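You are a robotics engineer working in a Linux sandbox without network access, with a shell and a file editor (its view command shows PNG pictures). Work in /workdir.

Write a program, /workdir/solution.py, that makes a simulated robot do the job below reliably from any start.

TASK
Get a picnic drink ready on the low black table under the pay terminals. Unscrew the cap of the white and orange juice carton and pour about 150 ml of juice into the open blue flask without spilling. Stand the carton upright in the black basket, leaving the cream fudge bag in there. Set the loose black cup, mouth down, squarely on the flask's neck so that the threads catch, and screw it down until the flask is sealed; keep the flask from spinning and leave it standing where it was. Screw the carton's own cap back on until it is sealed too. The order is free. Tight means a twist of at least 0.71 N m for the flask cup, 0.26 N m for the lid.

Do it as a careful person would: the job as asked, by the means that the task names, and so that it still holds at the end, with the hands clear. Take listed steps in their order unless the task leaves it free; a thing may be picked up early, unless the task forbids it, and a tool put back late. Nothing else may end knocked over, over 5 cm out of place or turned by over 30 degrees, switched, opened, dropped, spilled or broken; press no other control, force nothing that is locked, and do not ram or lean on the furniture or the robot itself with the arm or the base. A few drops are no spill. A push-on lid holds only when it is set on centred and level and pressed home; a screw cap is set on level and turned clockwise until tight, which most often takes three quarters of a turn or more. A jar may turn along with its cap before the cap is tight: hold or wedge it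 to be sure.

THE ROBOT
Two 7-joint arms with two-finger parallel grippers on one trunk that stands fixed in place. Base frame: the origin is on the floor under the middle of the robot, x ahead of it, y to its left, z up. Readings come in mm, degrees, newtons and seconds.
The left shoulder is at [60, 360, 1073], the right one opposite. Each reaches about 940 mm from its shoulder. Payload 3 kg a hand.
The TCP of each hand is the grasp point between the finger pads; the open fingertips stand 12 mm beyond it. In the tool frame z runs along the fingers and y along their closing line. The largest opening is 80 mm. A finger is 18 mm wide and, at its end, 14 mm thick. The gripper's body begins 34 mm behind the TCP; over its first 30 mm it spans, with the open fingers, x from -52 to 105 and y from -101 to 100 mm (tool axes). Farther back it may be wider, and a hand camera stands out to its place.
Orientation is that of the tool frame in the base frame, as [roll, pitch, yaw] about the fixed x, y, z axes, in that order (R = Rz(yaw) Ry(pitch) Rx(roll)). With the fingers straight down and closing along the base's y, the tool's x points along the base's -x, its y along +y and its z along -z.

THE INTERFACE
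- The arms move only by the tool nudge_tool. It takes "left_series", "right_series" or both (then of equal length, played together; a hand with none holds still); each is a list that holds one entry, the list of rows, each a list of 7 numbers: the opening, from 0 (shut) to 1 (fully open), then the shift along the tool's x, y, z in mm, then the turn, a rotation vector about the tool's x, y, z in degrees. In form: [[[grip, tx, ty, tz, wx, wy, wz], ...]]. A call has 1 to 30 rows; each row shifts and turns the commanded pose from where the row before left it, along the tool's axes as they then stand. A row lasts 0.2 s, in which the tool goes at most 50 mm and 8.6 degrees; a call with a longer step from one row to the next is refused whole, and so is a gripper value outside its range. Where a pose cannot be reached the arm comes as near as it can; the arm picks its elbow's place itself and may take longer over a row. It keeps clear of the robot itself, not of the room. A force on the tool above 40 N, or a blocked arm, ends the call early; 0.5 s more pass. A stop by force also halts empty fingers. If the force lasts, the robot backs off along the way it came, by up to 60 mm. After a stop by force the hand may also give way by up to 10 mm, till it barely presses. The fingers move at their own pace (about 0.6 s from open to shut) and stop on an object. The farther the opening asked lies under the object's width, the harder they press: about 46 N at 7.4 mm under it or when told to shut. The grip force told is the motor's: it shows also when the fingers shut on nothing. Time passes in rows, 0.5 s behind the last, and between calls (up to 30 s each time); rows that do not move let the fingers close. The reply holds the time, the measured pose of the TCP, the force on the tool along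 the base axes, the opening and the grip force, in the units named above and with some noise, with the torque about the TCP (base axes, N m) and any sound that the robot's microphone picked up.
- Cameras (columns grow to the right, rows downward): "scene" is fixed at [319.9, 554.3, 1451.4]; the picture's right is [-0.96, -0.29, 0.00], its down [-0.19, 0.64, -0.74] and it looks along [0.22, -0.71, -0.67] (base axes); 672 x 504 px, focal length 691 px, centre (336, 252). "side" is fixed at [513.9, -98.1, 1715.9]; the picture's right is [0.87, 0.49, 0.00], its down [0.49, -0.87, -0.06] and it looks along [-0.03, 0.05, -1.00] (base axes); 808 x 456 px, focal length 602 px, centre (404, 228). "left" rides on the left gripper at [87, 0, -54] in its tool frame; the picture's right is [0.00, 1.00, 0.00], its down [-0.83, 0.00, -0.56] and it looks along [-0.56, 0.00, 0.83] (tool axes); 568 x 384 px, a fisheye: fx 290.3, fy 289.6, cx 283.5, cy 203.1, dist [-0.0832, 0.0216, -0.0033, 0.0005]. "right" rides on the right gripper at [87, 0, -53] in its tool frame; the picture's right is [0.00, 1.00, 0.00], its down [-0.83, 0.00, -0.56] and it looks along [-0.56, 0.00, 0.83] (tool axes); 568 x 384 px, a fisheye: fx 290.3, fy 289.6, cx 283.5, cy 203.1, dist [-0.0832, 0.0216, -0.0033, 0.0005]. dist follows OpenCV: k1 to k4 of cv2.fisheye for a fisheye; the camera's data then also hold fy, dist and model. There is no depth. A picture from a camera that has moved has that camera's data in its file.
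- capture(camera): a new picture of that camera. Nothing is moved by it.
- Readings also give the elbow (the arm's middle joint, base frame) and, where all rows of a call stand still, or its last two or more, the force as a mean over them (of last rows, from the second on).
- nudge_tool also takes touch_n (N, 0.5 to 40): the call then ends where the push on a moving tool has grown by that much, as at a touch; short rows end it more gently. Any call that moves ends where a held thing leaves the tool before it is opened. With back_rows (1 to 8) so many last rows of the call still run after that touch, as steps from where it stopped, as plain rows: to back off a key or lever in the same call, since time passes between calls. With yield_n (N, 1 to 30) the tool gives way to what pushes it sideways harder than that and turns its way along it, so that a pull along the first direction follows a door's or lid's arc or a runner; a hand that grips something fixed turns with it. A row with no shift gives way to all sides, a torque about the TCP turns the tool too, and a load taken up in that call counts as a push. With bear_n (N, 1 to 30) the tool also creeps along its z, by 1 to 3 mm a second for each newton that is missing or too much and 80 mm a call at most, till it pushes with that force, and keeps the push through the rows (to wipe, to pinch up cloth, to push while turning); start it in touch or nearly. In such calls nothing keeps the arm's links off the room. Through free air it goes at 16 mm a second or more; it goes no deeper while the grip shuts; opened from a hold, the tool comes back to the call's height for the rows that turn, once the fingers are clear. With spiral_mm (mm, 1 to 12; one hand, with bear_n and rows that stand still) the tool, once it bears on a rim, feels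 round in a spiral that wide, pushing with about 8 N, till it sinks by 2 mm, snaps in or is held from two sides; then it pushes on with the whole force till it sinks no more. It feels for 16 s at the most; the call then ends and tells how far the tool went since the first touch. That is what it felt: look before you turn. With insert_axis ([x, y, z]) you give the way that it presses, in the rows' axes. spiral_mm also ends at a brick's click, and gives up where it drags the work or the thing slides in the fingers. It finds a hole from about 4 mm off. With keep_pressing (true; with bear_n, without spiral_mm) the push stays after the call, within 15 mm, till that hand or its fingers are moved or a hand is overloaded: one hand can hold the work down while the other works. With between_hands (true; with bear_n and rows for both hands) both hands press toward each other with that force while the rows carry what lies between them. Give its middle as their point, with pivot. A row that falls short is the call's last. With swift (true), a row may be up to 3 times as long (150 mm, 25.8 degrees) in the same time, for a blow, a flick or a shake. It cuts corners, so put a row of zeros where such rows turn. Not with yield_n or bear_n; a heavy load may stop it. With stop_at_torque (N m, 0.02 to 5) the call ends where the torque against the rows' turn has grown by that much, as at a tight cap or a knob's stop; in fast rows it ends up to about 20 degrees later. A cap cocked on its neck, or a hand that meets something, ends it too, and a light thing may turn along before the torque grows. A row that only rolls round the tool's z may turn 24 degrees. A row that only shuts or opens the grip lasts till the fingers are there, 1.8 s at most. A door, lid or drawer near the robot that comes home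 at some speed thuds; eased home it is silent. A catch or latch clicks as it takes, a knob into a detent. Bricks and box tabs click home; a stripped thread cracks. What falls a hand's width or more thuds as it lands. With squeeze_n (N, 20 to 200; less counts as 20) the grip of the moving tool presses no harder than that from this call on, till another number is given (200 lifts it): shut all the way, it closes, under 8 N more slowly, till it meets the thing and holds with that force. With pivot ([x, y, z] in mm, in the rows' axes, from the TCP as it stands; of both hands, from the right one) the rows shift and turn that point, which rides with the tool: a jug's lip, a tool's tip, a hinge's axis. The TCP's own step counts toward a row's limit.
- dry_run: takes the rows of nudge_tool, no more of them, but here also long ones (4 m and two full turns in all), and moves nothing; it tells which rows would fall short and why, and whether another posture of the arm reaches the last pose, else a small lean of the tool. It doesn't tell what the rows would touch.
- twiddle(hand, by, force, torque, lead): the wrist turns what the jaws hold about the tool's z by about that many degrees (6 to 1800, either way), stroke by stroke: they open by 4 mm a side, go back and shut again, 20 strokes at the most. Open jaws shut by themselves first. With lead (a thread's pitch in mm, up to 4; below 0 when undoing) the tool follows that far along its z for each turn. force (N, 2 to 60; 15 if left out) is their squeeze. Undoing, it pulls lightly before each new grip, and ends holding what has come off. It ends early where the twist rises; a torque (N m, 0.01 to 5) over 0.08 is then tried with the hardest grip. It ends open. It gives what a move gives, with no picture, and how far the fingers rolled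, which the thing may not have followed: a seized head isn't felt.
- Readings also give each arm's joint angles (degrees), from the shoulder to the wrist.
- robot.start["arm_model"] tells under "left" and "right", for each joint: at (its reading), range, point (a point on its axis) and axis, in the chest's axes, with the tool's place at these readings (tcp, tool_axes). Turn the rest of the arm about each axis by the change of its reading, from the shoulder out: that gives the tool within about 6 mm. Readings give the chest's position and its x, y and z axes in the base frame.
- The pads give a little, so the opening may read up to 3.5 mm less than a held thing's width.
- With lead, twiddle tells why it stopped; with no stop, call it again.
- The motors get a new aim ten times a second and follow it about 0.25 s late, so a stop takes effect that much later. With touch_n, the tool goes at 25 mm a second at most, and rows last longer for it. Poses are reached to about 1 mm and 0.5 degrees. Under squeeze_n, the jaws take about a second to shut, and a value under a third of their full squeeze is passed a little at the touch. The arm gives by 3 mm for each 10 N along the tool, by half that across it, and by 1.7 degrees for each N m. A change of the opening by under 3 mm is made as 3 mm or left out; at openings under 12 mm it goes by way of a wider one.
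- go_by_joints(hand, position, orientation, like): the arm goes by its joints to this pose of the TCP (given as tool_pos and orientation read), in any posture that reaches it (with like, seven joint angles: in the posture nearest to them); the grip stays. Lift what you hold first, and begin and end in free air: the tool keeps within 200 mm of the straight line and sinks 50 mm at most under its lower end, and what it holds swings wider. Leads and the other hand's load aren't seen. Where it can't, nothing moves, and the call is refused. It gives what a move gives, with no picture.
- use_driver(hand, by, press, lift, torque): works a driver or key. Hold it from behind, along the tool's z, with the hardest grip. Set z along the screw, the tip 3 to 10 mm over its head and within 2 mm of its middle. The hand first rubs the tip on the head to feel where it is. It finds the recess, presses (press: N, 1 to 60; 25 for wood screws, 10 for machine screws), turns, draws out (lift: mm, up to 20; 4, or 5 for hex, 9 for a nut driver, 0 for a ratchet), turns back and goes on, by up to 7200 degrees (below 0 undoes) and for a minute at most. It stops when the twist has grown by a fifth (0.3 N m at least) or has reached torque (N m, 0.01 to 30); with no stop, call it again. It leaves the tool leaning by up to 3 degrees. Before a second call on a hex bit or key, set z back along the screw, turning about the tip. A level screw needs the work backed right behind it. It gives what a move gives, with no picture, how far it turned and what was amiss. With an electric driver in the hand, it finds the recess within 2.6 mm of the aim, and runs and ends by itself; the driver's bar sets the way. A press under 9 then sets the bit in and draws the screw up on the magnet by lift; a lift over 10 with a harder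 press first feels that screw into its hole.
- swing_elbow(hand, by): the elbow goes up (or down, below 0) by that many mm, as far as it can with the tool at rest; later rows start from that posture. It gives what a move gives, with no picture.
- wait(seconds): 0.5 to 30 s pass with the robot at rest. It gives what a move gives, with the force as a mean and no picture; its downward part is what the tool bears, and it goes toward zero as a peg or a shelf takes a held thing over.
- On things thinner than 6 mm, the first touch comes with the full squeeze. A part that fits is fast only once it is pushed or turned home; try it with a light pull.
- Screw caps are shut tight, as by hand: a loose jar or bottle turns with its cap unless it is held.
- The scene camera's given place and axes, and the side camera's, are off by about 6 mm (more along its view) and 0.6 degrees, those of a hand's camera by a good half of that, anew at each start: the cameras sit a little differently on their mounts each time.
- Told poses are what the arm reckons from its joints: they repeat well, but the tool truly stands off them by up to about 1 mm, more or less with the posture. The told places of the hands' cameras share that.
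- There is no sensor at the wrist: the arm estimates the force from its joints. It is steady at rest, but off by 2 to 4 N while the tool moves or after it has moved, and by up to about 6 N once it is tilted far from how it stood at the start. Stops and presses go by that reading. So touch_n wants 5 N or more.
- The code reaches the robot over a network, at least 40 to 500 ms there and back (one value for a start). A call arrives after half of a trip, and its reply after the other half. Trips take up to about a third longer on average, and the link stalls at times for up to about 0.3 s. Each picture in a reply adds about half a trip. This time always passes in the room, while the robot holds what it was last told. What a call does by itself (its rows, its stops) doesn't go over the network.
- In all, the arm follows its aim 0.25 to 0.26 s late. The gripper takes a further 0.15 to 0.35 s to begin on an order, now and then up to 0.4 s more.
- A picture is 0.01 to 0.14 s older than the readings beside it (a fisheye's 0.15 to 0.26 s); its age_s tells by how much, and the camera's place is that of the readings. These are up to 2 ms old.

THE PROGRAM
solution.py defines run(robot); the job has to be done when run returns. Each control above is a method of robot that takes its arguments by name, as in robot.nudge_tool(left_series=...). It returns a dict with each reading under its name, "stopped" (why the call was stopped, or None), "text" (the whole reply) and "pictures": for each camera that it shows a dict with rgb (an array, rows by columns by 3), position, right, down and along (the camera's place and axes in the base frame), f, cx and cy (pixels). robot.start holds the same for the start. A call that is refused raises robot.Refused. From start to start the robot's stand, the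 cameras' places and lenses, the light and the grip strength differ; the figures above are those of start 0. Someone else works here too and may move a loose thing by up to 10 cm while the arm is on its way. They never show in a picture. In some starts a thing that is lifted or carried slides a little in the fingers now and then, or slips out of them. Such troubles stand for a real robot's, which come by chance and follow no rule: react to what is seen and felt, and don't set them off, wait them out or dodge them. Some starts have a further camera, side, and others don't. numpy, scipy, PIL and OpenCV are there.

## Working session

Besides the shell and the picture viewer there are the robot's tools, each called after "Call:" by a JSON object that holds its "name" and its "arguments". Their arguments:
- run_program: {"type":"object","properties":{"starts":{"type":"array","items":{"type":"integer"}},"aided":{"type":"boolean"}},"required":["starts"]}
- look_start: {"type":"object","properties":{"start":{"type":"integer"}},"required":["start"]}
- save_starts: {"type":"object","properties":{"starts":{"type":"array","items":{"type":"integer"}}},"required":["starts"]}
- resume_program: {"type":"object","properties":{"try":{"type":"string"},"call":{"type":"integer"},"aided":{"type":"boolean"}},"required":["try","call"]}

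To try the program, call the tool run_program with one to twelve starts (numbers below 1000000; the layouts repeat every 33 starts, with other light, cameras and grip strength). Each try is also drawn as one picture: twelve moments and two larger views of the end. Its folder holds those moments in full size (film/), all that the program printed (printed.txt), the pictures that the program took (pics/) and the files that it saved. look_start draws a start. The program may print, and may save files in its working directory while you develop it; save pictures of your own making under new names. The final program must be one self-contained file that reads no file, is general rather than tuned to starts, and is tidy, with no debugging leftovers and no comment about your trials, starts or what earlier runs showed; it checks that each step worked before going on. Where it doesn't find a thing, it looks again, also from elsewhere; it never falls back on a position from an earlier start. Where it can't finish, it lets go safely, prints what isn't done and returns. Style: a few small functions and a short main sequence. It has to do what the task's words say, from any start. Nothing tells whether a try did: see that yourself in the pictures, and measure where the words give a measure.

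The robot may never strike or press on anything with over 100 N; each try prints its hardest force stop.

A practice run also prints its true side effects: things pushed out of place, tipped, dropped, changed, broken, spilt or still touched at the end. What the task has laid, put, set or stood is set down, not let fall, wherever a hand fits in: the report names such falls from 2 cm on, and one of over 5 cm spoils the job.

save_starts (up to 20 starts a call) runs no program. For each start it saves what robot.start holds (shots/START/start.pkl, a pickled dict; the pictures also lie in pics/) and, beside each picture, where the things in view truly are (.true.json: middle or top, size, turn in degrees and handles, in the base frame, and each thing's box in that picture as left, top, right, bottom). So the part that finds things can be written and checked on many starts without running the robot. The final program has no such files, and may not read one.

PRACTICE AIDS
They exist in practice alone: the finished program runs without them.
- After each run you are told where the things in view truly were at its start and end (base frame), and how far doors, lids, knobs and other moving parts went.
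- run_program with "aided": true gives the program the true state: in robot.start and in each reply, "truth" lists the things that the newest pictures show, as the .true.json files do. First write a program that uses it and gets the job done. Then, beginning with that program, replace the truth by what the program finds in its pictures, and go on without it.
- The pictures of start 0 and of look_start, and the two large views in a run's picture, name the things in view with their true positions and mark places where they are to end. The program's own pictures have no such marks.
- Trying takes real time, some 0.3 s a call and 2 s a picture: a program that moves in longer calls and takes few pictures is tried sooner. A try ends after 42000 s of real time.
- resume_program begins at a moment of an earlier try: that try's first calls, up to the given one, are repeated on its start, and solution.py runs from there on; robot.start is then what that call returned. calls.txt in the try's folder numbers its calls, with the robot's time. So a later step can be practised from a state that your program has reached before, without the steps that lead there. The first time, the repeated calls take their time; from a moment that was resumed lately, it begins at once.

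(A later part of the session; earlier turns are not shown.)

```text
truly, at the end (base frame, mm): juice carton middle [696.0, 119.0, 676.0], turned 173.0 degrees; vacuum flask middle [620.0, -92.0, 682.0], turned 175.0 degrees; black plastic basket top [693.0, 106.0, 558.0], turned -101.0 degrees; flask cup middle [620.0, -92.0, 788.0], turned -177.0 degrees; lid middle [696.0, 119.0, 791.0], turned -101.0 degrees; left terminal cancel key middle [634.0, -106.0, 1010.0], slid to -0.0 (shut 0.0, open 3.0); left terminal remove key middle [625.0, -133.0, 1010.0], slid to -0.0 (shut 0.0, open 3.0); left terminal finish key middle [616.0, -161.0, 1010.0], slid to -0.0 (shut 0.0, open 3.0); fudge bag middle [681.0, 29.0, 604.0], turned -99.0 degrees; laminated offer sheet middle [612.0, 55.0, 555.0], turned -101.0 degrees; black plastic basket middle [693.0, 106.0, 598.0], turned -105.0 degrees; crumpled carrier bag middle [545.0, 4.0, 353.0], its own corners [[473.0, -91.0, 323.0], [571.0, -112.0, 350.0], [638.0, 91.0, 353.0], [521.0, 123.0, 323.0]], 62% lying open; right terminal cancel key middle [531.0, -419.0, 1010.0], slid to -0.0 (shut 0.0, open 3.0); right terminal remove key middle [521.0, -447.0, 1010.0], slid to -0.0 (shut 0.0, open 3.0)
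truly, parts that move: left terminal finish key slides from 0 (shut) to 3 (open) mm: -0 at the start, -0 to -0 on the way, -0 at the end; left terminal remove key slides from 0 (shut) to 3 (open) mm: -0 at the start, -0 to -0 on the way, -0 at the end; left terminal cancel key slides from 0 (shut) to 3 (open) mm: -0 at the start, -0 to -0 on the way, -0 at the end; right terminal cancel key slides from 0 (shut) to 3 (open) mm: -0 at the start, -0 to -0 on the way, -0 at the end; right terminal remove key slides from 0 (shut) to 3 (open) mm: -0 at the start, -0 to -0 on the way, -0 at the end; right terminal finish key slides from 0 (shut) to 3 (open) mm: -0 at the start, -0 to -0 on the way, -0 at the end
 -0.35 -1.04]
     az -89 L [-6.4  1.5 14.1] [ 0.19 -0.49  1.74] R [-0.2  -0.37 -1.07]
     az -91 L [-4.8  1.  16.1] [ 0.31 -0.39  1.82] R [-0.22 -0.33 -1.13]
   T {'name': 'flask cup', 'centre': [620.0, -92.0, 788.0], 'yaw': -177.0, 'tilt': 0, 'foot_top_z': [755.0, 821.0]}
   T {'name': 'vacuum flask', 'centre': [620.0, -92.0, 682.0], 'yaw': 175.0, 'tilt': 0, 'foot_top_z': [556.0, 809.0]}
379.2  right p[612.6 -91.3 654.8] o[-171.7, -89.6, -15.4] q[  54.   70.  -13.  104. -123.   76.    1.] f[-1.5  1.2 -3.5] m[-0.08 -0.31 -0.44] w80.0 gf0.1 stop=None
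   T {'name': 'vacuum flask', 'centre': [620.0, -92.0, 682.0], 'yaw': 175.0, 'tilt': 0, 'foot_top_z': [556.0, 809.0]}
   T {'name': 'vacuum flask', 'centre': [620.0, -92.0, 682.0], 'yaw': 175.0, 'tilt': 0, 'foot_top_z': [556.0, 809.0]}
WALL end 09:02:14 nu2:6 ca2:2 ca2:2 ca2:2 go7:13 ca7:3 nu10:8 ca10:3 nu12:5 ca12:2 nu14:6 ca14:2 nu16:9 ca16:3 nu19:20 ca19:3 nu21:8 ca21:2 nu22:7 nu24:9 ca24:3 tw55:232 nu56:10 ca56:3 nu58:12 nu61:24 ca61:3 nu63:19 ca63:3 wa65:10 nu66:9 ca66:4 nu68:10 ca68:2 nu70:11 ca70:3 ca70:3 nu72:6 nu73:6 nu74:5 nu75:6 nu76:6 nu77:5 nu78:6 nu79:6 nu80:5 nu81:5 nu82:5 nu83:6 nu84:5 nu85:5 ca85:3 nu89:22 ca89:3 ca89:4 nu91:11 nu92:6 wa93:8 wa94:7 nu95:6 wa97:7 wa98:7 nu99:5 wa100:7 wa101:7 nu102:6 wa104:7 wa105:8 nu106:6 wa107:8 wa108:7 nu109:57 wa111:155 wa112:10 nu113:96 wa114:207 wa115:25 nu116:79 wa118:233 wa119:240 nu120:201 wa121:277 wa122:261 wa124:242 wa125:259 nu126:194 wa127:244 wa128:229 wa130:249 wa131:230 nu133:377 ca133:26 ca133:35 nu137:74 nu138:7 nu139:6 nu140:6 nu141:7 nu142:5 nu143:5 nu144:3 nu145:4 nu146:4 nu147:3 nu148:4 nu149:6 nu150:5 nu151:5 nu152:5 ca152:3 ca152:4 nu154:9 ca154:3 ca154:3 nu157:11 nu160:15 ca160:2 ca160:3 nu163:15 ca163:3 nu165:7 ca165:3 nu166:7 ca166:3 nu168:11 ca168:3 tw209:238 tw238:155 nu239:9 ca239:2 ca239:3 nu241:7 nu243:5 ca243:2 nu246:8 nu248:5 ca248:2 nu250:6 ca250:2 nu252:5 nu253:7 ca253:2 nu255:7 nu257:6 ca257:2 nu259:6 ca259:2 nu261:9 ca261:2 nu268:27 ca268:3 nu269:6 nu271:5 ca271:2 nu273:5 ca273:2 nu275:4 ca275:2 nu278:6 nu280:7 ca280:2 go284:21 ca284:3 nu286:8 ca286:2 nu288:7 nu290:8 nu293:17 nu297:19 nu300:13 nu304:16 nu308:20 nu309:6 nu310:7 nu312:5 nu313:4 nu314:5 nu315:5 ca315:2 nu320:19 nu324:19 nu328:16 nu331:14 nu336:22 nu340:20 nu341:5 nu343:6 nu344:4 ca344:2 nu349:18 nu352:13 nu356:15 nu360:17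 nu361:9 nu365:18 nu366:6 nu367:5 nu369:9 nu370:9 nu372:6 nu373:4 nu374:5 nu376:7 nu378:6 ca378:2 nu379:6 ca379:2 nu382:5 nu383:4 ca383:2

start 8: the program ran to its end; ended at 379 s after 204 calls; force stops 0; side effects: none; picture: runs/011_start8/film.png
truly, at the start (base frame, mm): juice carton middle [570.0, 130.0, 672.0], turned 180.0 degrees; vacuum flask middle [619.0, -145.0, 682.0], turned 180.0 degrees; black plastic basket top [693.0, 56.0, 558.0], turned -101.0 degrees; left terminal finish key middle [616.0, -211.0, 1010.0], slid to -0.0 (shut 0.0, open 3.0); left terminal remove key middle [625.0, -183.0, 1010.0], slid to -0.0 (shut 0.0, open 3.0); left terminal cancel key middle [634.0, -156.0, 1010.0], slid to -0.0 (shut 0.0, open 3.0); right terminal cancel key middle [531.0, -469.0, 1010.0], slid to -0.0 (shut 0.0, open 3.0); right terminal remove key middle [521.0, -497.0, 1010.0], slid to -0.0 (shut 0.0, open 3.0); right terminal finish key middle [512.0, -524.0, 1010.0], slid to -0.0 (shut 0.0, open 3.0); lid middle [570.0, 130.0, 787.0], turned 180.0 degrees
truly, at the end (base frame, mm): juice carton middle [698.0, 69.0, 676.0], turned 173.0 degrees; vacuum flask middle [621.0, -146.0, 682.0], turned 175.0 degrees; black plastic basket top [693.0, 56.0, 558.0], turned -101.0 degrees; flask cup middle [621.0, -146.0, 787.0], turned 175.0 degrees; lid middle [698.0, 69.0, 791.0], turned -3.0 degrees; left terminal cancel key middle [634.0, -156.0, 1010.0], slid to -0.0 (shut 0.0, open 3.0); left terminal remove key middle [625.0, -183.0, 1010.0], slid to -0.0 (shut 0.0, open 3.0); fudge bag middle [681.0, -21.0, 604.0], turned -99.0 degrees; left terminal finish key middle [616.0, -211.0, 1010.0], slid to -0.0 (shut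 0.0, open 3.0); laminated offer sheet middle [612.0, 5.0, 555.0], turned -101.0 degrees; black plastic basket middle [693.0, 56.0, 598.0], turned -105.0 degrees; crumpled carrier bag middle [545.0, -46.0, 353.0], its own corners [[473.0, -141.0, 323.0], [571.0, -162.0, 350.0], [638.0, 41.0, 353.0], [521.0, 73.0, 323.0]], 62% lying open; right terminal cancel key middle [531.0, -469.0, 1010.0], slid to -0.0 (shut 0.0, open 3.0); right terminal remove key middle [521.0, -497.0, 1010.0], slid to -0.0 (shut 0.0, open 3.0)
truly, parts that move: left terminal finish key slides from 0 (shut) to 3 (open) mm: -0 at the start, -0 to -0 on the way, -0 at the end; left terminal remove key slides from 0 (shut) to 3 (open) mm: -0 at the start, -0 to -0 on the way, -0 at the end; left terminal cancel key slides from 0 (shut) to 3 (open) mm: -0 at the start, -0 to -0 on the way, -0 at the end; right terminal cancel key slides from 0 (shut) to 3 (open) mm: -0 at the start, -0 to -0 on the way, -0 at the end; right terminal remove key slides from 0 (shut) to 3 (open) mm: -0 at the start, -0 to -0 on the way, -0 at the end; right terminal finish key slides from 0 (shut) to 3 (open) mm: -0 at the start, -0 to -0 on the way, -0 at the end
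6 19.8] [-0.18 -0.86  1.16] R [-0.2   0.14 -0.95]
     az -100 L [ 3.3  0.5 20.2] [-0.25 -0.85  1.15] R [-0.22  0.11 -0.97]
     az -102 L [ 4.  -0.5 22.2] [-0.22 -0.36  1.45] R [-0.33 -0.42 -1.18]
   T {'name': 'flask cup', 'centre': [619.0, -146.0, 788.0], 'yaw': 175.0, 'tilt': 0, 'foot_top_z': [754.0, 821.0]}
   T {'name': 'vacuum flask', 'centre': [620.0, -146.0, 682.0], 'yaw': 175.0, 'tilt': 0, 'foot_top_z': [555.0, 809.0]}
373.7  right p[ 612.3 -144.5  655.2] o[173.9, -89.8, -0.4] q[  51.   69.  -14.  110. -128.   78.    6.] f[ 0.8 -1.3  1.1] m[-0.22 -0.16  0.1 ] w79.9 gf0.0 stop=None
   T {'name': 'vacuum flask', 'centre': [621.0, -146.0, 682.0], 'yaw': 175.0, 'tilt': 0, 'foot_top_z': [556.0, 809.0]}
   T {'name': 'vacuum flask', 'centre': [621.0, -146.0, 682.0], 'yaw': 175.0, 'tilt': 0, 'foot_top_z': [556.0, 809.0]}
WALL end 08:55:51 nu2:7 ca2:3 ca2:3 ca2:3 go8:14 ca8:2 nu11:8 ca11:3 nu13:5 ca13:2 nu16:7 ca16:2 nu18:10 ca18:4 nu22:23 ca22:4 nu24:12 ca24:3 nu26:9 nu27:8 ca27:4 tw59:232 nu60:11 ca60:4 nu62:13 nu64:20 ca64:4 nu68:19 ca68:4 wa70:12 nu71:10 ca71:3 nu73:12 ca73:4 nu76:10 ca76:4 ca76:5 nu78:7 nu79:6 nu80:6 nu81:6 nu82:7 nu83:6 nu84:6 nu86:6 nu87:6 nu88:7 nu89:6 nu90:6 nu91:6 nu92:6 ca92:4 nu96:23 ca96:4 ca96:5 nu99:11 nu100:7 wa102:8 wa103:8 nu104:7 wa106:9 wa107:8 nu108:6 wa109:8 wa111:9 nu112:5 wa113:7 wa115:7 nu116:6 wa117:9 wa118:8 nu120:64 wa121:176 wa122:9 nu123:99 wa125:205 wa126:9 nu127:78 wa129:260 wa130:268 nu131:216 wa133:283 wa134:258 wa135:275 nu136:221 wa138:265 wa139:258 nu142:493 ca142:42 ca142:40 nu147:23 nu148:9 nu149:6 nu150:6 nu151:6 nu152:5 nu154:5 nu155:5 nu156:6 nu157:5 nu158:5 nu159:5 nu160:6 nu161:5 nu162:5 nu163:6 ca163:5 ca163:4 nu166:10 ca166:4 ca166:5 nu169:12 nu173:18 ca173:4 ca173:4 nu177:19 ca177:4 nu179:9 ca179:5 nu181:9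 ca181:4 nu183:12 ca183:4 tw224:239 nu226:10 ca226:3 ca226:4 nu229:8 nu230:5 ca230:2 nu234:7 nu236:8 ca236:2 nu238:7 ca238:3 nu241:7 nu242:7 ca242:3 nu244:8 nu246:8 ca246:3 nu248:7 ca248:3 nu251:9 ca251:3 nu258:29 ca258:3 nu260:7 nu262:4 ca262:3 nu264:6 ca264:2 nu266:5 ca266:2 nu269:8 nu271:9 ca271:4 go276:20 ca276:3 nu279:10 ca279:4 nu281:11 nu283:11 nu287:23 nu291:22 nu294:16 nu298:18 nu302:18 ca302:3 nu306:18 nu310:16 nu314:23 nu318:18 nu322:23 nu326:20 ca326:3 nu331:24 nu334:17 nu339:22 nu342:17 nu344:8 nu346:7 nu350:20 nu351:8 nu352:6 nu354:7 nu356:10 nu357:8 nu359:7 nu360:9 nu362:7 nu363:7 nu365:8 nu366:7 nu367:5 nu369:5 nu370:6 nu372:6 ca372:3 nu374:6 ca374:2 nu376:6 nu378:4 ca378:2

start 9: the program ran to its end; ended at 352 s after 198 calls; force stops 0; side effects: spilled 12 ml or g; something was spilt; picture: runs/011_start9/film.png
truly, at the start (base frame, mm): juice carton middle [570.0, 80.0, 672.0], turned 180.0 degrees; vacuum flask middle [619.0, -195.0, 682.0], turned 180.0 degrees; black plastic basket top [693.0, 6.0, 558.0], turned -101.0 degrees; left terminal finish key middle [616.0, -261.0, 1010.0], slid to -0.0 (shut 0.0, open 3.0); left terminal remove key middle [625.0, -233.0, 1010.0], slid to -0.0 (shut 0.0, open 3.0); left terminal cancel key middle [634.0, -206.0, 1010.0], slid to -0.0 (shut 0.0, open 3.0); right terminal cancel key middle [531.0, -519.0, 1010.0], slid to -0.0 (shut 0.0, open 3.0); right terminal remove key middle [521.0, -547.0, 1010.0], slid to -0.0 (shut 0.0, open 3.0); lid middle [570.0, 80.0, 787.0], turned 180.0 degrees
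truly, at the end (base frame, mm): juice carton middle [692.0, 19.0, 676.0], turned 173.0 degrees; vacuum flask middle [619.0, -195.0, 682.0], turned 174.0 degrees; black plastic basket top [697.0, 8.0, 558.0], turned -100.0 degrees; flask cup middle [619.0, -195.0, 788.0], turned -180.0 degrees; lid middle [692.0, 19.0, 791.0], turned 83.0 degrees; left terminal cancel key middle [634.0, -206.0, 1010.0], slid to -0.0 (shut 0.0, open 3.0); left terminal remove key middle [625.0, -233.0, 1010.0], slid to -0.0 (shut 0.0, open 3.0); left terminal finish key middle [616.0, -261.0, 1010.0], slid to -0.0 (shut 0.0, open 3.0); fudge bag middle [687.0, -69.0, 604.0], turned -98.0 degrees; laminated offer sheet middle [612.0, -45.0, 555.0], turned -100.0 degrees; black plastic basket middle [697.0, 8.0, 598.0], turned -104.0 degrees; right terminal cancel key middle [531.0, -519.0, 1010.0], slid to -0.0 (shut 0.0, open 3.0); right terminal remove key middle [521.0, -547.0, 1010.0], slid to -0.0 (shut 0.0, open 3.0)
truly, parts that move: left terminal finish key slides from 0 (shut) to 3 (open) mm: -0 at the start, -0 to -0 on the way, -0 at the end; left terminal remove key slides from 0 (shut) to 3 (open) mm: -0 at the start, -0 to -0 on the way, -0 at the end; left terminal cancel key slides from 0 (shut) to 3 (open) mm: -0 at the start, -0 to -0 on the way, -0 at the end; right terminal cancel key slides from 0 (shut) to 3 (open) mm: -0 at the start, -0 to -0 on the way, -0 at the end; right terminal remove key slides from 0 (shut) to 3 (open) mm: -0 at the start, -0 to -0 on the way, -0 at the end; right terminal finish key slides from 0 (shut) to 3 (open) mm: -0 at the start, -0 to -0 on the way, -0 at the end
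.48] R [ 0.4  -0.08 -0.86]
     az -88 L [ 5.9 -3.2 11.8] [-0.28 -0.87  0.52] R [ 0.37 -0.05 -0.91]
     az -90 L [ 5.6 -2.  14. ] [-0.34 -1.16  0.74] R [ 0.25  0.04 -1.04]
     az -92 L [ 7.5 -3.9 15.6] [-0.05 -1.17  0.71] R [ 0.31 -0.16 -1.11]
   T {'name': 'flask cup', 'centre': [619.0, -195.0, 788.0], 'yaw': -180.0, 'tilt': 0, 'foot_top_z': [754.0, 821.0]}
   T {'name': 'vacuum flask', 'centre': [619.0, -195.0, 682.0], 'yaw': 174.0, 'tilt': 0, 'foot_top_z': [556.0, 809.0]}
348.5  right p[ 611.3 -194.3  654.8] o[-172.5, -89.3, -14.5] q[  50.   68.  -16.  114. -131.   79.   11.] f[-2.2 -0.2  0.2] m[ 0.25  0.08 -0.13] w79.9 gf0.1 stop=None
   T {'name': 'vacuum flask', 'centre': [619.0, -195.0, 682.0], 'yaw': 174.0, 'tilt': 0, 'foot_top_z': [556.0, 809.0]}
   T {'name': 'vacuum flask', 'centre': [619.0, -195.0, 682.0], 'yaw': 174.0, 'tilt': 0, 'foot_top_z': [556.0, 809.0]}
WALL end 08:57:38 nu2:7 ca2:2 ca2:2 ca2:2 go8:12 ca8:2 nu10:6 ca10:2 nu11:4 ca11:2 nu14:7 ca14:2 nu16:9 ca16:3 nu19:19 ca19:3 nu20:9 ca20:3 nu22:7 nu24:12 ca24:2 tw54:222 nu56:10 ca56:3 nu57:12 nu60:21 ca60:4 nu62:21 ca62:3 wa64:10 nu66:14 ca66:3 nu68:10 ca68:3 nu70:9 ca70:2 ca70:3 nu71:6 nu72:5 nu73:5 nu74:5 nu75:5 nu76:5 nu77:5 nu78:6 nu79:5 nu80:5 nu81:5 nu82:5 nu83:5 nu84:6 ca84:3 nu87:21 ca87:3 ca87:4 nu90:12 nu90:6 wa92:8 wa93:7 nu94:6 wa95:8 wa96:7 nu97:6 wa98:6 wa100:8 nu101:5 wa102:7 wa103:7 nu104:6 wa105:8 wa106:7 nu108:52 wa109:147 wa110:9 nu111:100 wa112:214 wa113:22 nu114:88 wa116:228 wa117:260 nu118:215 wa119:250 wa120:241 wa122:224 nu122:181 wa124:258 wa125:246 nu128:606 ca128:42 ca128:61 nu132:99 nu133:12 nu134:6 nu135:6 nu136:6 nu137:6 nu138:5 nu139:5 nu140:6 nu141:9 nu142:6 nu143:6 nu144:6 nu145:5 nu146:6 nu147:6 ca147:5 ca147:6 nu149:11 ca149:9 ca149:6 nu151:17 nu152:15 ca152:7 ca152:7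 nu156:27 ca156:5 nu158:9 ca158:7 nu159:9 ca159:5 nu161:16 ca161:5 tw219:376 nu220:9 ca220:4 ca220:4 nu222:10 nu224:9 ca224:3 nu227:8 nu229:7 ca229:3 nu231:6 ca231:4 nu233:7 nu234:8 ca234:3 nu236:7 nu238:8 ca238:3 nu240:8 ca240:3 nu242:10 ca242:3 nu249:33 ca249:7 nu251:11 nu252:6 ca252:3 nu255:6 ca255:3 nu256:5 ca256:4 nu259:8 nu261:10 ca261:3 go264:19 ca264:5 nu266:7 ca266:3 nu269:10 nu270:8 nu274:21 nu278:23 nu281:18 nu285:24 nu288:20 ca288:4 nu294:27 nu297:23 nu302:25 nu305:20 nu308:22 nu312:21 ca312:4 nu317:22 nu320:22 nu325:26 nu328:18 nu330:9 nu334:22 nu335:11 nu336:7 nu338:11 nu339:11 nu340:10 nu342:9 nu343:7 nu344:7 nu346:7 nu347:7 ca347:3 nu348:6 ca348:3 nu351:5 nu352:3 ca352:4

start 10: the program ran to its end; ended at 204 s after 147 calls; force stops 0; side effects: none; picture: runs/011_start10/film.png
truly, at the start (base frame, mm): juice carton middle [570.0, 180.0, 672.0], turned 180.0 degrees; vacuum flask middle [619.0, -95.0, 682.0], turned 180.0 degrees; black plastic basket top [693.0, 106.0, 558.0], turned -101.0 degrees; left terminal finish key middle [616.0, -161.0, 1010.0], slid to -0.0 (shut 0.0, open 3.0); left terminal remove key middle [625.0, -133.0, 1010.0], slid to -0.0 (shut 0.0, open 3.0); left terminal cancel key middle [634.0, -106.0, 1010.0], slid to -0.0 (shut 0.0, open 3.0); right terminal cancel key middle [531.0, -419.0, 1010.0], slid to -0.0 (shut 0.0, open 3.0); right terminal remove key middle [521.0, -447.0, 1010.0], slid to -0.0 (shut 0.0, open 3.0); lid middle [570.0, 180.0, 787.0], turned 180.0 degrees; right terminal finish key middle [512.0, -474.0, 1010.0], slid to -0.0 (shut 0.0, open 3.0)
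truly, at the end (base frame, mm): juice carton middle [702.0, 118.0, 676.0], turned 173.0 degrees; vacuum flask middle [619.0, -95.0, 682.0], turned 180.0 degrees; black plastic basket top [693.0, 106.0, 558.0], turned -101.0 degrees; flask cup middle [517.0, -50.0, 589.0], turned 178.0 degrees; lid middle [702.0, 118.0, 791.0], turned 73.0 degrees; left terminal cancel key middle [634.0, -106.0, 1010.0], slid to -0.0 (shut 0.0, open 3.0); fudge bag middle [681.0, 29.0, 604.0], turned -99.0 degrees; left terminal remove key middle [625.0, -133.0, 1010.0], slid to -0.0 (shut 0.0, open 3.0); laminated offer sheet middle [612.0, 55.0, 555.0], turned -101.0 degrees; left terminal finish key middle [616.0, -161.0, 1010.0], slid to -0.0 (shut 0.0, open 3.0); black plastic basket middle [693.0, 106.0, 598.0], turned -105.0 degrees; crumpled carrier bag middle [545.0, 4.0, 353.0], its own corners [[473.0, -91.0, 323.0], [571.0, -112.0, 350.0], [638.0, 91.0, 353.0], [521.0, 123.0, 323.0]], 62% lying open; right terminal cancel key middle [531.0, -419.0, 1010.0], slid to -0.0 (shut 0.0, open 3.0)
truly, parts that move: left terminal finish key slides from 0 (shut) to 3 (open) mm: -0 at the start, -0 to -0 on the way, -0 at the end; left terminal remove key slides from 0 (shut) to 3 (open) mm: -0 at the start, -0 to -0 on the way, -0 at the end; left terminal cancel key slides from 0 (shut) to 3 (open) mm: -0 at the start, -0 to -0 on the way, -0 at the end; right terminal cancel key slides from 0 (shut) to 3 (open) mm: -0 at the start, -0 to -0 on the way, -0 at the end; right terminal remove key slides from 0 (shut) to 3 (open) mm: -0 at the start, -0 to -0 on the way, -0 at the end; right terminal finish key slides from 0 (shut) to 3 (open) mm: -0 at the start, -0 to -0 on the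 way, -0 at the end
5 632.1] o[179.8, -67.9, -30.1] q[ 59.  62.  -2. 106. -87.  66. -13.] f[0.3 1.  3.1] m[ 0.46  0.26 -0.13] w79.9 gf0.0 stop=None
199.2  right p[510.6 -44.9 604. ] o[179.8, -67.9, -30.0] q[ 56.  67.  -5. 101. -90.  63. -13.] f[2.  0.  2.1] m[ 0.28  0.35 -0.26] w79.9 gf0.1 stop=None
200.6 cup right p[510.9 -45.3 603.9] o[179.8, -67.9, -30.0] q[ 56.  67.  -5. 101. -90.  63. -13.] f[ 1.7 -0.6  1.7] m[ 0.37  0.3  -0.14] w72.2 gf27.8 stop=None
   T {'name': 'flask cup', 'centre': [518.0, -49.0, 589.0], 'yaw': 180.0, 'tilt': 0, 'foot_top_z': [556.0, 622.0]}
   >> stopped in row 2 (right hand): the held thing left the tool; the commanded pose is now the measured one
203.7  right p[514.5 -35.5 789.7] o[178.8, -68.1, -29.0] q[ 56.  39.  -5. 120. -87.  64. -24.] f[ 2.5 -0.5  2.2] m[ 0.45  0.29 -0.48] w22.2 gf0.0 stop=None
   T {'name': 'flask cup', 'centre': [517.0, -50.0, 589.0], 'yaw': 178.0, 'tilt': 0, 'foot_top_z': [556.0, 622.0]}
Traceback (most recent call last):
  File "solution.py", line 224, in run
    uncap(b); pour(b); basket(b); place_cup(b); screw_cup(b)
                                  ~~~~~~~~~^^^
  File "solution.py", line 191, in place_cup
    if b.w(Rr) < 50: raise RuntimeError('cup lost')
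                     ^^^^^^^^^^^^^^^^^^^^^^^^^^^^^^
RuntimeError: cup lost
FAILED RuntimeError('cup lost')
WALL end 08:47:53 nu2:8 ca2:2 ca2:2 ca2:1 go6:12 ca6:1 nu9:9 ca9:2 nu11:3 ca11:1 nu13:6 ca13:1 nu15:8 ca15:2 nu18:21 ca18:2 nu19:9 ca19:2 nu20:6 nu22:10 ca22:2 tw53:207 nu54:14 ca54:2 nu55:10 nu58:20 ca58:2 nu60:13 ca60:1 wa61:5 nu62:8 ca62:2 nu64:10 ca64:2 nu66:9 ca66:1 ca66:2 nu67:4 nu67:5 nu68:5 nu69:4 nu70:4 nu70:5 nu71:5 nu72:5 nu73:4 nu74:4 nu74:4 nu75:4 nu76:5 nu77:5 ca77:2 nu80:20 ca80:1 ca80:2 nu82:9 nu83:22 wa84:59 wa85:20 nu86:5 wa87:8 wa88:6 nu88:5 wa90:6 wa90:6 nu91:6 wa92:6 wa94:6 nu94:14 wa95:142 wa96:105 nu97:118 wa98:178 wa99:17 nu100:80 wa101:163 wa102:92 nu103:104 wa104:212 wa105:221 nu106:153 wa107:224 wa108:211 wa109:204 wa110:218 wa112:209 wa112:198 nu113:130 wa114:206 wa115:210 nu118:453 ca118:9 ca118:14 nu121:27 nu122:8 nu123:4 nu124:4 nu125:5 nu126:5 nu126:4 nu127:5 nu128:4 nu129:6 nu129:5 nu130:5 nu131:4 nu132:5 nu132:5 nu133:4 ca133:3 ca133:3 nu135:8 ca135:4 ca135:3 nu137:9 nu139:13 ca139:2 ca139:3 nu142:17 ca142:2 nu143:7 ca143:3 nu144:7 ca144:2 nu146:10 ca146:2 tw186:256 nu188:11 ca188:1 ca188:2 nu190:10 nu191:4 ca191:1 nu193:8 nu195:6 ca195:1 nu197:4 ca197:2 nu199:7 nu201:6 ca201:2 nu202:6 nu204:5 ca204:2 ca204:2 ca204:2 ca204:1

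start 11: the program ran to its end; ended at 313 s after 198 calls; force stops 0; side effects: none; picture: runs/011_start11/film.png
truly, at the start (base frame, mm): juice carton middle [570.0, 130.0, 672.0], turned 180.0 degrees; vacuum flask middle [619.0, -145.0, 682.0], turned -180.0 degrees; black plastic basket top [693.0, 56.0, 558.0], turned -101.0 degrees; left terminal finish key middle [616.0, -211.0, 1010.0], slid to -0.0 (shut 0.0, open 3.0); left terminal remove key middle [625.0, -183.0, 1010.0], slid to -0.0 (shut 0.0, open 3.0); left terminal cancel key middle [634.0, -156.0, 1010.0], slid to -0.0 (shut 0.0, open 3.0); right terminal cancel key middle [531.0, -469.0, 1010.0], slid to -0.0 (shut 0.0, open 3.0); right terminal remove key middle [522.0, -497.0, 1010.0], slid to -0.0 (shut 0.0, open 3.0); right terminal finish key middle [513.0, -524.0, 1010.0], slid to -0.0 (shut 0.0, open 3.0); lid middle [570.0, 130.0, 787.0], turned 180.0 degrees
truly, at the end (base frame, mm): juice carton middle [699.0, 70.0, 676.0], turned 173.0 degrees; vacuum flask middle [617.0, -148.0, 682.0], turned 174.0 degrees; black plastic basket top [693.0, 56.0, 558.0], turned -101.0 degrees; flask cup middle [617.0, -148.0, 788.0], turned 178.0 degrees; lid middle [699.0, 70.0, 791.0], turned 13.0 degrees; left terminal cancel key middle [634.0, -156.0, 1010.0], slid to -0.0 (shut 0.0, open 3.0); left terminal remove key middle [625.0, -183.0, 1010.0], slid to -0.0 (shut 0.0, open 3.0); fudge bag middle [681.0, -21.0, 604.0], turned -99.0 degrees; left terminal finish key middle [616.0, -211.0, 1010.0], slid to -0.0 (shut 0.0, open 3.0); laminated offer sheet middle [612.0, 5.0, 555.0], turned -100.0 degrees; black plastic basket middle [693.0, 56.0, 598.0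], turned -105.0 degrees
truly, parts that move: left terminal finish key slides from 0 (shut) to 3 (open) mm: -0 at the start, -0 to -0 on the way, -0 at the end; left terminal remove key slides from 0 (shut) to 3 (open) mm: -0 at the start, -0 to -0 on the way, -0 at the end; left terminal cancel key slides from 0 (shut) to 3 (open) mm: -0 at the start, -0 to -0 on the way, -0 at the end; right terminal cancel key slides from 0 (shut) to 3 (open) mm: -0 at the start, -0 to -0 on the way, -0 at the end; right terminal remove key slides from 0 (shut) to 3 (open) mm: -0 at the start, -0 to -0 on the way, -0 at the end; right terminal finish key slides from 0 (shut) to 3 (open) mm: -0 at the start, -0 to -0 on the way, -0 at the end
0.9 13.4] [-0.62 -0.02  1.1 ] R [ 0.14  0.01 -0.9 ]
     az -93 L [-2.   0.9 15.7] [-0.65 -0.42  1.28] R [ 0.11  0.14 -0.9 ]
     az -95 L [-0.7 -0.4 15.6] [-0.82 -0.2   1.35] R [ 0.12  0.01 -1.01]
     az -97 L [ 0.6 -2.4 18.6] [-0.53 -0.4   1.44] R [ 0.25 -0.03 -1.21]
   T {'name': 'flask cup', 'centre': [619.0, -145.0, 788.0], 'yaw': 178.0, 'tilt': 0, 'foot_top_z': [754.0, 821.0]}
   T {'name': 'vacuum flask', 'centre': [619.0, -145.0, 682.0], 'yaw': 174.0, 'tilt': 0, 'foot_top_z': [556.0, 809.0]}
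309.1  right p[ 611.1 -143.8  655.9] o[-176.0, -89.6, -11.0] q[  51.   68.  -14.  110. -128.   78.    6.] f[-0.7  5.5  0.7] m[ 0.05  0.18 -0.79] w80.0 gf0.1 stop=None
   T {'name': 'vacuum flask', 'centre': [618.0, -148.0, 682.0], 'yaw': 175.0, 'tilt': 0, 'foot_top_z': [556.0, 809.0]}
   T {'name': 'vacuum flask', 'centre': [617.0, -148.0, 682.0], 'yaw': 174.0, 'tilt': 0, 'foot_top_z': [556.0, 809.0]}
WALL end 08:52:00 nu2:6 ca2:2 ca2:2 ca2:2 go6:13 ca6:2 nu8:5 ca8:1 nu10:4 ca10:1 nu12:4 ca12:1 nu14:9 ca14:2 nu17:18 ca17:3 nu18:9 ca18:2 nu20:7 nu21:9 ca21:2 tw52:220 nu53:9 ca53:2 nu54:10 nu57:17 ca57:2 nu59:13 ca59:2 wa60:9 nu62:9 ca62:2 nu63:9 ca63:2 nu65:9 ca65:2 ca65:2 nu66:5 nu67:5 nu68:5 nu69:5 nu70:5 nu70:5 nu71:5 nu72:5 nu73:5 nu74:4 nu74:5 nu75:5 nu76:5 nu77:6 ca77:2 nu80:22 ca80:2 ca80:2 nu82:8 nu83:6 wa84:7 wa85:7 nu86:5 wa87:6 wa88:7 nu89:7 wa90:7 wa92:6 nu92:6 wa94:7 wa95:7 nu96:38 wa97:60 wa98:8 nu99:77 wa100:186 wa101:201 nu102:136 wa103:185 wa104:185 wa105:193 nu106:160 wa107:233 wa108:237 wa109:217 nu110:172 wa111:229 wa112:220 wa113:196 nu116:548 ca116:16 ca116:12 nu120:98 nu121:6 nu122:5 nu122:7 nu123:4 nu124:7 nu125:5 nu126:4 nu127:5 nu128:5 nu129:5 nu129:4 nu130:6 nu131:6 nu132:4 nu133:4 ca133:3 ca133:4 nu135:9 ca135:3 ca135:4 nu137:9 nu140:16 ca140:4 ca140:3 nu143:16 ca143:3 nu144:7 ca144:3 nu145:6 ca145:3 nu147:9 ca147:4 tw184:228 nu185:8 ca185:2 ca185:3 nu186:8 nu188:5 ca188:2 nu190:8 nu192:6 ca192:2 nu194:4 ca194:3 nu196:6 nu197:6 ca197:2 nu198:6 nu200:7 ca200:2 nu201:6 ca201:2 nu203:8 ca203:2 nu210:31 ca210:3 nu211:6 nu213:5 ca213:2 nu215:6 ca215:2 nu216:3 ca216:2 nu218:5 nu221:8 ca221:2 go227:34 ca227:3 nu229:8 ca229:2 nu230:9 nu232:10 nu235:16 nu239:22 nu243:26 nu248:30 nu251:20 ca251:2 nu255:21 nu258:19 nu262:20 nu266:23 nu270:24 nu273:20 ca273:2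 nu277:24 nu280:19 nu284:28 nu289:25 nu290:7 nu294:18 nu295:6 nu296:8 nu298:9 nu299:9 nu300:8 nu302:6 nu303:6 nu304:7 nu305:7 nu306:7 nu308:9 ca308:2 nu309:7 ca309:2 nu311:6 nu312:4 ca312:2

start 12: the program ran to its end; ended at 314 s after 215 calls; force stops 0; side effects: none; picture: runs/011_start12/film.png
truly, at the start (base frame, mm): juice carton middle [570.0, 80.0, 672.0], turned -180.0 degrees; vacuum flask middle [619.0, -195.0, 682.0], turned -180.0 degrees; black plastic basket top [693.0, 6.0, 558.0], turned -101.0 degrees; left terminal finish key middle [616.0, -261.0, 1010.0], slid to -0.0 (shut 0.0, open 3.0); left terminal remove key middle [625.0, -233.0, 1010.0], slid to -0.0 (shut 0.0, open 3.0); left terminal cancel key middle [634.0, -206.0, 1010.0], slid to -0.0 (shut 0.0, open 3.0); right terminal cancel key middle [531.0, -519.0, 1010.0], slid to -0.0 (shut 0.0, open 3.0); right terminal remove key middle [522.0, -547.0, 1010.0], slid to -0.0 (shut 0.0, open 3.0); lid middle [570.0, 80.0, 787.0], turned 180.0 degrees; right terminal finish key middle [513.0, -574.0, 1010.0], slid to -0.0 (shut 0.0, open 3.0)
truly, at the end (base frame, mm): juice carton middle [697.0, 18.0, 676.0], turned 173.0 degrees; vacuum flask middle [619.0, -193.0, 682.0], turned 170.0 degrees; black plastic basket top [693.0, 6.0, 558.0], turned -101.0 degrees; flask cup middle [619.0, -193.0, 787.0], turned 170.0 degrees; lid middle [697.0, 18.0, 791.0], turned -18.0 degrees; left terminal cancel key middle [634.0, -206.0, 1010.0], slid to -0.0 (shut 0.0, open 3.0); left terminal remove key middle [625.0, -233.0, 1010.0], slid to -0.0 (shut 0.0, open 3.0); fudge bag middle [681.0, -71.0, 604.0], turned -99.0 degrees; left terminal finish key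 middle [616.0, -261.0, 1010.0], slid to -0.0 (shut 0.0, open 3.0); laminated offer sheet middle [612.0, -45.0, 555.0], turned -100.0 degrees; black plastic basket middle [693.0, 6.0, 598.0], turned -105.0 degrees; right terminal cancel key middle [531.0, -519.0, 1010.0], slid to -0.0 (shut 0.0, open 3.0); right terminal remove key middle [522.0, -547.0, 1010.0], slid to -0.0 (shut 0.0, open 3.0)
truly, parts that move: left terminal finish key slides from 0 (shut) to 3 (open) mm: -0 at the start, -0 to -0 on the way, -0 at the end; left terminal remove key slides from 0 (shut) to 3 (open) mm: -0 at the start, -0 to -0 on the way, -0 at the end; left terminal cancel key slides from 0 (shut) to 3 (open) mm: -0 at the start, -0 to -0 on the way, -0 at the end; right terminal cancel key slides from 0 (shut) to 3 (open) mm: -0 at the start, -0 to -0 on the way, -0 at the end; right terminal remove key slides from 0 (shut) to 3 (open) mm: -0 at the start, -0 to -0 on the way, -0 at the end; right terminal finish key slides from 0 (shut) to 3 (open) mm: -0 at the start, -0 to -0 on the way, -0 at the end
az -100 L [-4.1  4.5 17.4] [0.   0.51 1.67] R [-0.08 -0.25 -1.01]
     az -102 L [-4.2  3.5 16.6] [-0.08  0.06  2.4 ] R [-0.11 -0.05 -1.66]
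   T {'name': 'flask cup', 'centre': [620.0, -197.0, 787.0], 'yaw': 171.0, 'tilt': 0, 'foot_top_z': [754.0, 821.0]}
   T {'name': 'vacuum flask', 'centre': [620.0, -197.0, 682.0], 'yaw': 172.0, 'tilt': 0, 'foot_top_z': [556.0, 809.0]}
310.6  right p[ 611.7 -195.3  654.1] o[175.3, -89.6, -2.9] q[  48.   68.  -15.  114. -131.   80.   10.] f[ 0.5 -4.3  2.1] m[-0.03  0.06  0.35] w80.0 gf0.0 stop=None
   T {'name': 'vacuum flask', 'centre': [619.0, -193.0, 682.0], 'yaw': 170.0, 'tilt': 0, 'foot_top_z': [556.0, 809.0]}
   T {'name': 'vacuum flask', 'centre': [619.0, -193.0, 682.0], 'yaw': 170.0, 'tilt': 0, 'foot_top_z': [556.0, 809.0]}
WALL end 08:48:25 nu2:7 ca2:2 ca2:2 ca2:1 go6:13 ca6:2 nu9:7 ca9:2 nu11:5 ca11:1 nu13:6 ca13:1 nu14:7 ca14:2 nu17:17 ca17:2 nu18:7 ca18:2 nu19:7 nu20:8 ca20:2 tw50:210 nu51:10 ca51:2 nu52:10 nu55:19 ca55:2 nu57:17 ca57:2 wa58:6 nu59:8 ca59:1 nu61:9 ca61:2 nu62:8 ca62:2 ca62:2 nu63:5 nu64:5 nu65:5 nu66:5 nu66:5 nu67:4 nu68:5 nu69:5 nu69:5 nu70:4 nu71:5 nu72:4 nu72:4 nu73:4 ca73:2 nu76:20 ca76:2 ca76:2 nu78:9 nu79:5 wa80:6 wa81:6 nu82:5 wa83:7 wa84:7 nu85:16 wa86:81 wa87:6 nu88:4 wa89:6 wa90:6 nu90:5 wa91:7 wa92:6 nu93:43 wa94:158 wa96:185 nu96:137 wa97:165 wa98:37 nu99:77 wa100:191 wa101:207 nu102:165 wa103:198 wa104:222 wa105:216 wa106:200 nu107:143 wa108:232 wa109:211 nu112:410 ca112:11 ca112:15 nu115:79 nu116:6 nu117:5 nu118:5 nu118:4 nu119:4 nu120:5 nu121:4 nu121:3 nu122:5 nu123:4 nu124:5 nu125:5 nu126:6 nu126:4 nu127:4 ca127:3 ca127:3 nu129:8 ca129:4 ca129:3 nu131:8 nu133:10 ca133:3 ca133:3 nu135:15 ca135:2 nu136:6 ca136:4 nu138:6 ca138:2 nu139:9 ca139:2 tw178:231 nu179:6 ca179:2 ca179:2 nu181:6 nu182:5 ca182:2 nu184:8 nu186:7 ca186:2 nu188:5 ca188:3 nu189:5 nu191:8 ca191:2 nu192:5 nu194:7 ca194:2 nu195:5 ca195:2 nu197:8 ca197:2 nu203:29 ca203:3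 nu205:5 nu206:5 ca206:2 nu208:5 ca208:2 nu209:4 ca209:2 nu211:6 nu213:7 ca213:2 go216:18 ca216:3 nu218:7 ca218:2 nu220:9 nu221:10 nu224:20 nu229:25 nu233:27 nu237:21 nu240:17 ca240:2 nu244:19 nu247:19 nu250:20 nu253:18 nu257:16 nu260:13 ca260:2 nu264:23 nu267:16 nu268:6 nu269:7 nu270:6 nu271:5 nu272:5 nu273:4 nu274:5 nu276:6 nu277:5 nu278:6 nu279:7 nu283:23 nu286:23 nu287:7 nu292:24 nu293:6 nu294:7 nu295:7 nu296:9 nu298:5 nu299:8 nu300:8 nu301:7 nu302:7 nu304:8 nu305:8 nu306:8 nu307:9 nu308:8 nu309:8 ca309:2 nu311:7 ca311:2 nu312:7 nu314:5 ca314:2

start 13: the program ran to its end; ended at 314 s after 214 calls; force stops 0; side effects: none; picture: runs/011_start13/film.png
truly, at the start (base frame, mm): juice carton middle [570.0, 180.0, 672.0], turned 180.0 degrees; vacuum flask middle [619.0, -95.0, 682.0], turned 180.0 degrees; black plastic basket top [693.0, 106.0, 558.0], turned -101.0 degrees; left terminal finish key middle [616.0, -161.0, 1010.0], slid to -0.0 (shut 0.0, open 3.0); left terminal remove key middle [625.0, -133.0, 1010.0], slid to -0.0 (shut 0.0, open 3.0); left terminal cancel key middle [634.0, -106.0, 1010.0], slid to -0.0 (shut 0.0, open 3.0); right terminal cancel key middle [531.0, -419.0, 1010.0], slid to -0.0 (shut 0.0, open 3.0); right terminal remove key middle [521.0, -447.0, 1010.0], slid to -0.0 (shut 0.0, open 3.0); right terminal finish key middle [512.0, -474.0, 1010.0], slid to -0.0 (shut 0.0, open 3.0); lid middle [570.0, 180.0, 787.0], turned 180.0 degrees
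truly, at the end (base frame, mm): juice carton middle [697.0, 118.0, 676.0], turned 173.0 degrees; vacuum flask middle [619.0, -96.0, 682.0], turned 174.0 degrees; black plastic basket top [693.0, 106.0, 558.0], turned -101.0 degrees; flask cup middle [619.0, -96.0, 787.0], turned 174.0 degrees; lid middle [697.0, 118.0, 791.0], turned 94.0 degrees; left terminal cancel key middle [634.0, -106.0, 1010.0], slid to -0.0 (shut 0.0, open 3.0); left terminal remove key middle [625.0, -133.0, 1010.0], slid to -0.0 (shut 0.0, open 3.0); fudge bag middle [681.0, 29.0, 604.0], turned -99.0 degrees; left terminal finish key middle [616.0, -161.0, 1010.0], slid to -0.0 (shut 0.0, open 3.0); laminated offer sheet middle [612.0, 55.0, 555.0], turned -101.0 degrees; black plastic basket middle [693.0, 106.0, 598.0], turned -105.0 degrees; right terminal cancel key middle [531.0, -419.0, 1010.0], slid to -0.0 (shut 0.0, open 3.0); right terminal remove key middle [521.0, -447.0, 1010.0], slid to -0.0 (shut 0.0, open 3.0)
truly, parts that move: left terminal finish key slides from 0 (shut) to 3 (open) mm: -0 at the start, -0 to -0 on the way, -0 at the end; left terminal remove key slides from 0 (shut) to 3 (open) mm: -0 at the start, -0 to -0 on the way, -0 at the end; left terminal cancel key slides from 0 (shut) to 3 (open) mm: -0 at the start, -0 to -0 on the way, -0 at the end; right terminal cancel key slides from 0 (shut) to 3 (open) mm: -0 at the start, -0 to -0 on the way, -0 at the end; right terminal remove key slides from 0 (shut) to 3 (open) mm: -0 at the start, -0 to -0 on the way, -0 at the end; right terminal finish key slides from 0 (shut) to 3 (open) mm: -0 at the start, -0 to -0 on the way, -0 at the end
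]
     az -108 L [ 0.2 -0.6 16.7] [-0.15 -0.62  1.37] R [-0.16  0.1  -0.91]
     az -110 L [ 3.1  0.  15.6] [-0.38 -0.99  1.99] R [-0.14  0.17 -1.49]
   T {'name': 'flask cup', 'centre': [619.0, -96.0, 788.0], 'yaw': 174.0, 'tilt': 0, 'foot_top_z': [754.0, 821.0]}
   T {'name': 'vacuum flask', 'centre': [619.0, -96.0, 682.0], 'yaw': 174.0, 'tilt': 0, 'foot_top_z': [556.0, 809.0]}
311.1  right p[611.3 -94.6 656.5] o[137.7, -89.8, 35.6] q[  54.   69.  -14.  105. -123.   76.    2.] f[-0.9 -2.8  1.2] m[-0.09  0.19  0.12] w80.0 gf0.1 stop=None
   T {'name': 'vacuum flask', 'centre': [619.0, -96.0, 682.0], 'yaw': 174.0, 'tilt': 0, 'foot_top_z': [556.0, 809.0]}
   T {'name': 'vacuum flask', 'centre': [619.0, -96.0, 682.0], 'yaw': 174.0, 'tilt': 0, 'foot_top_z': [556.0, 809.0]}
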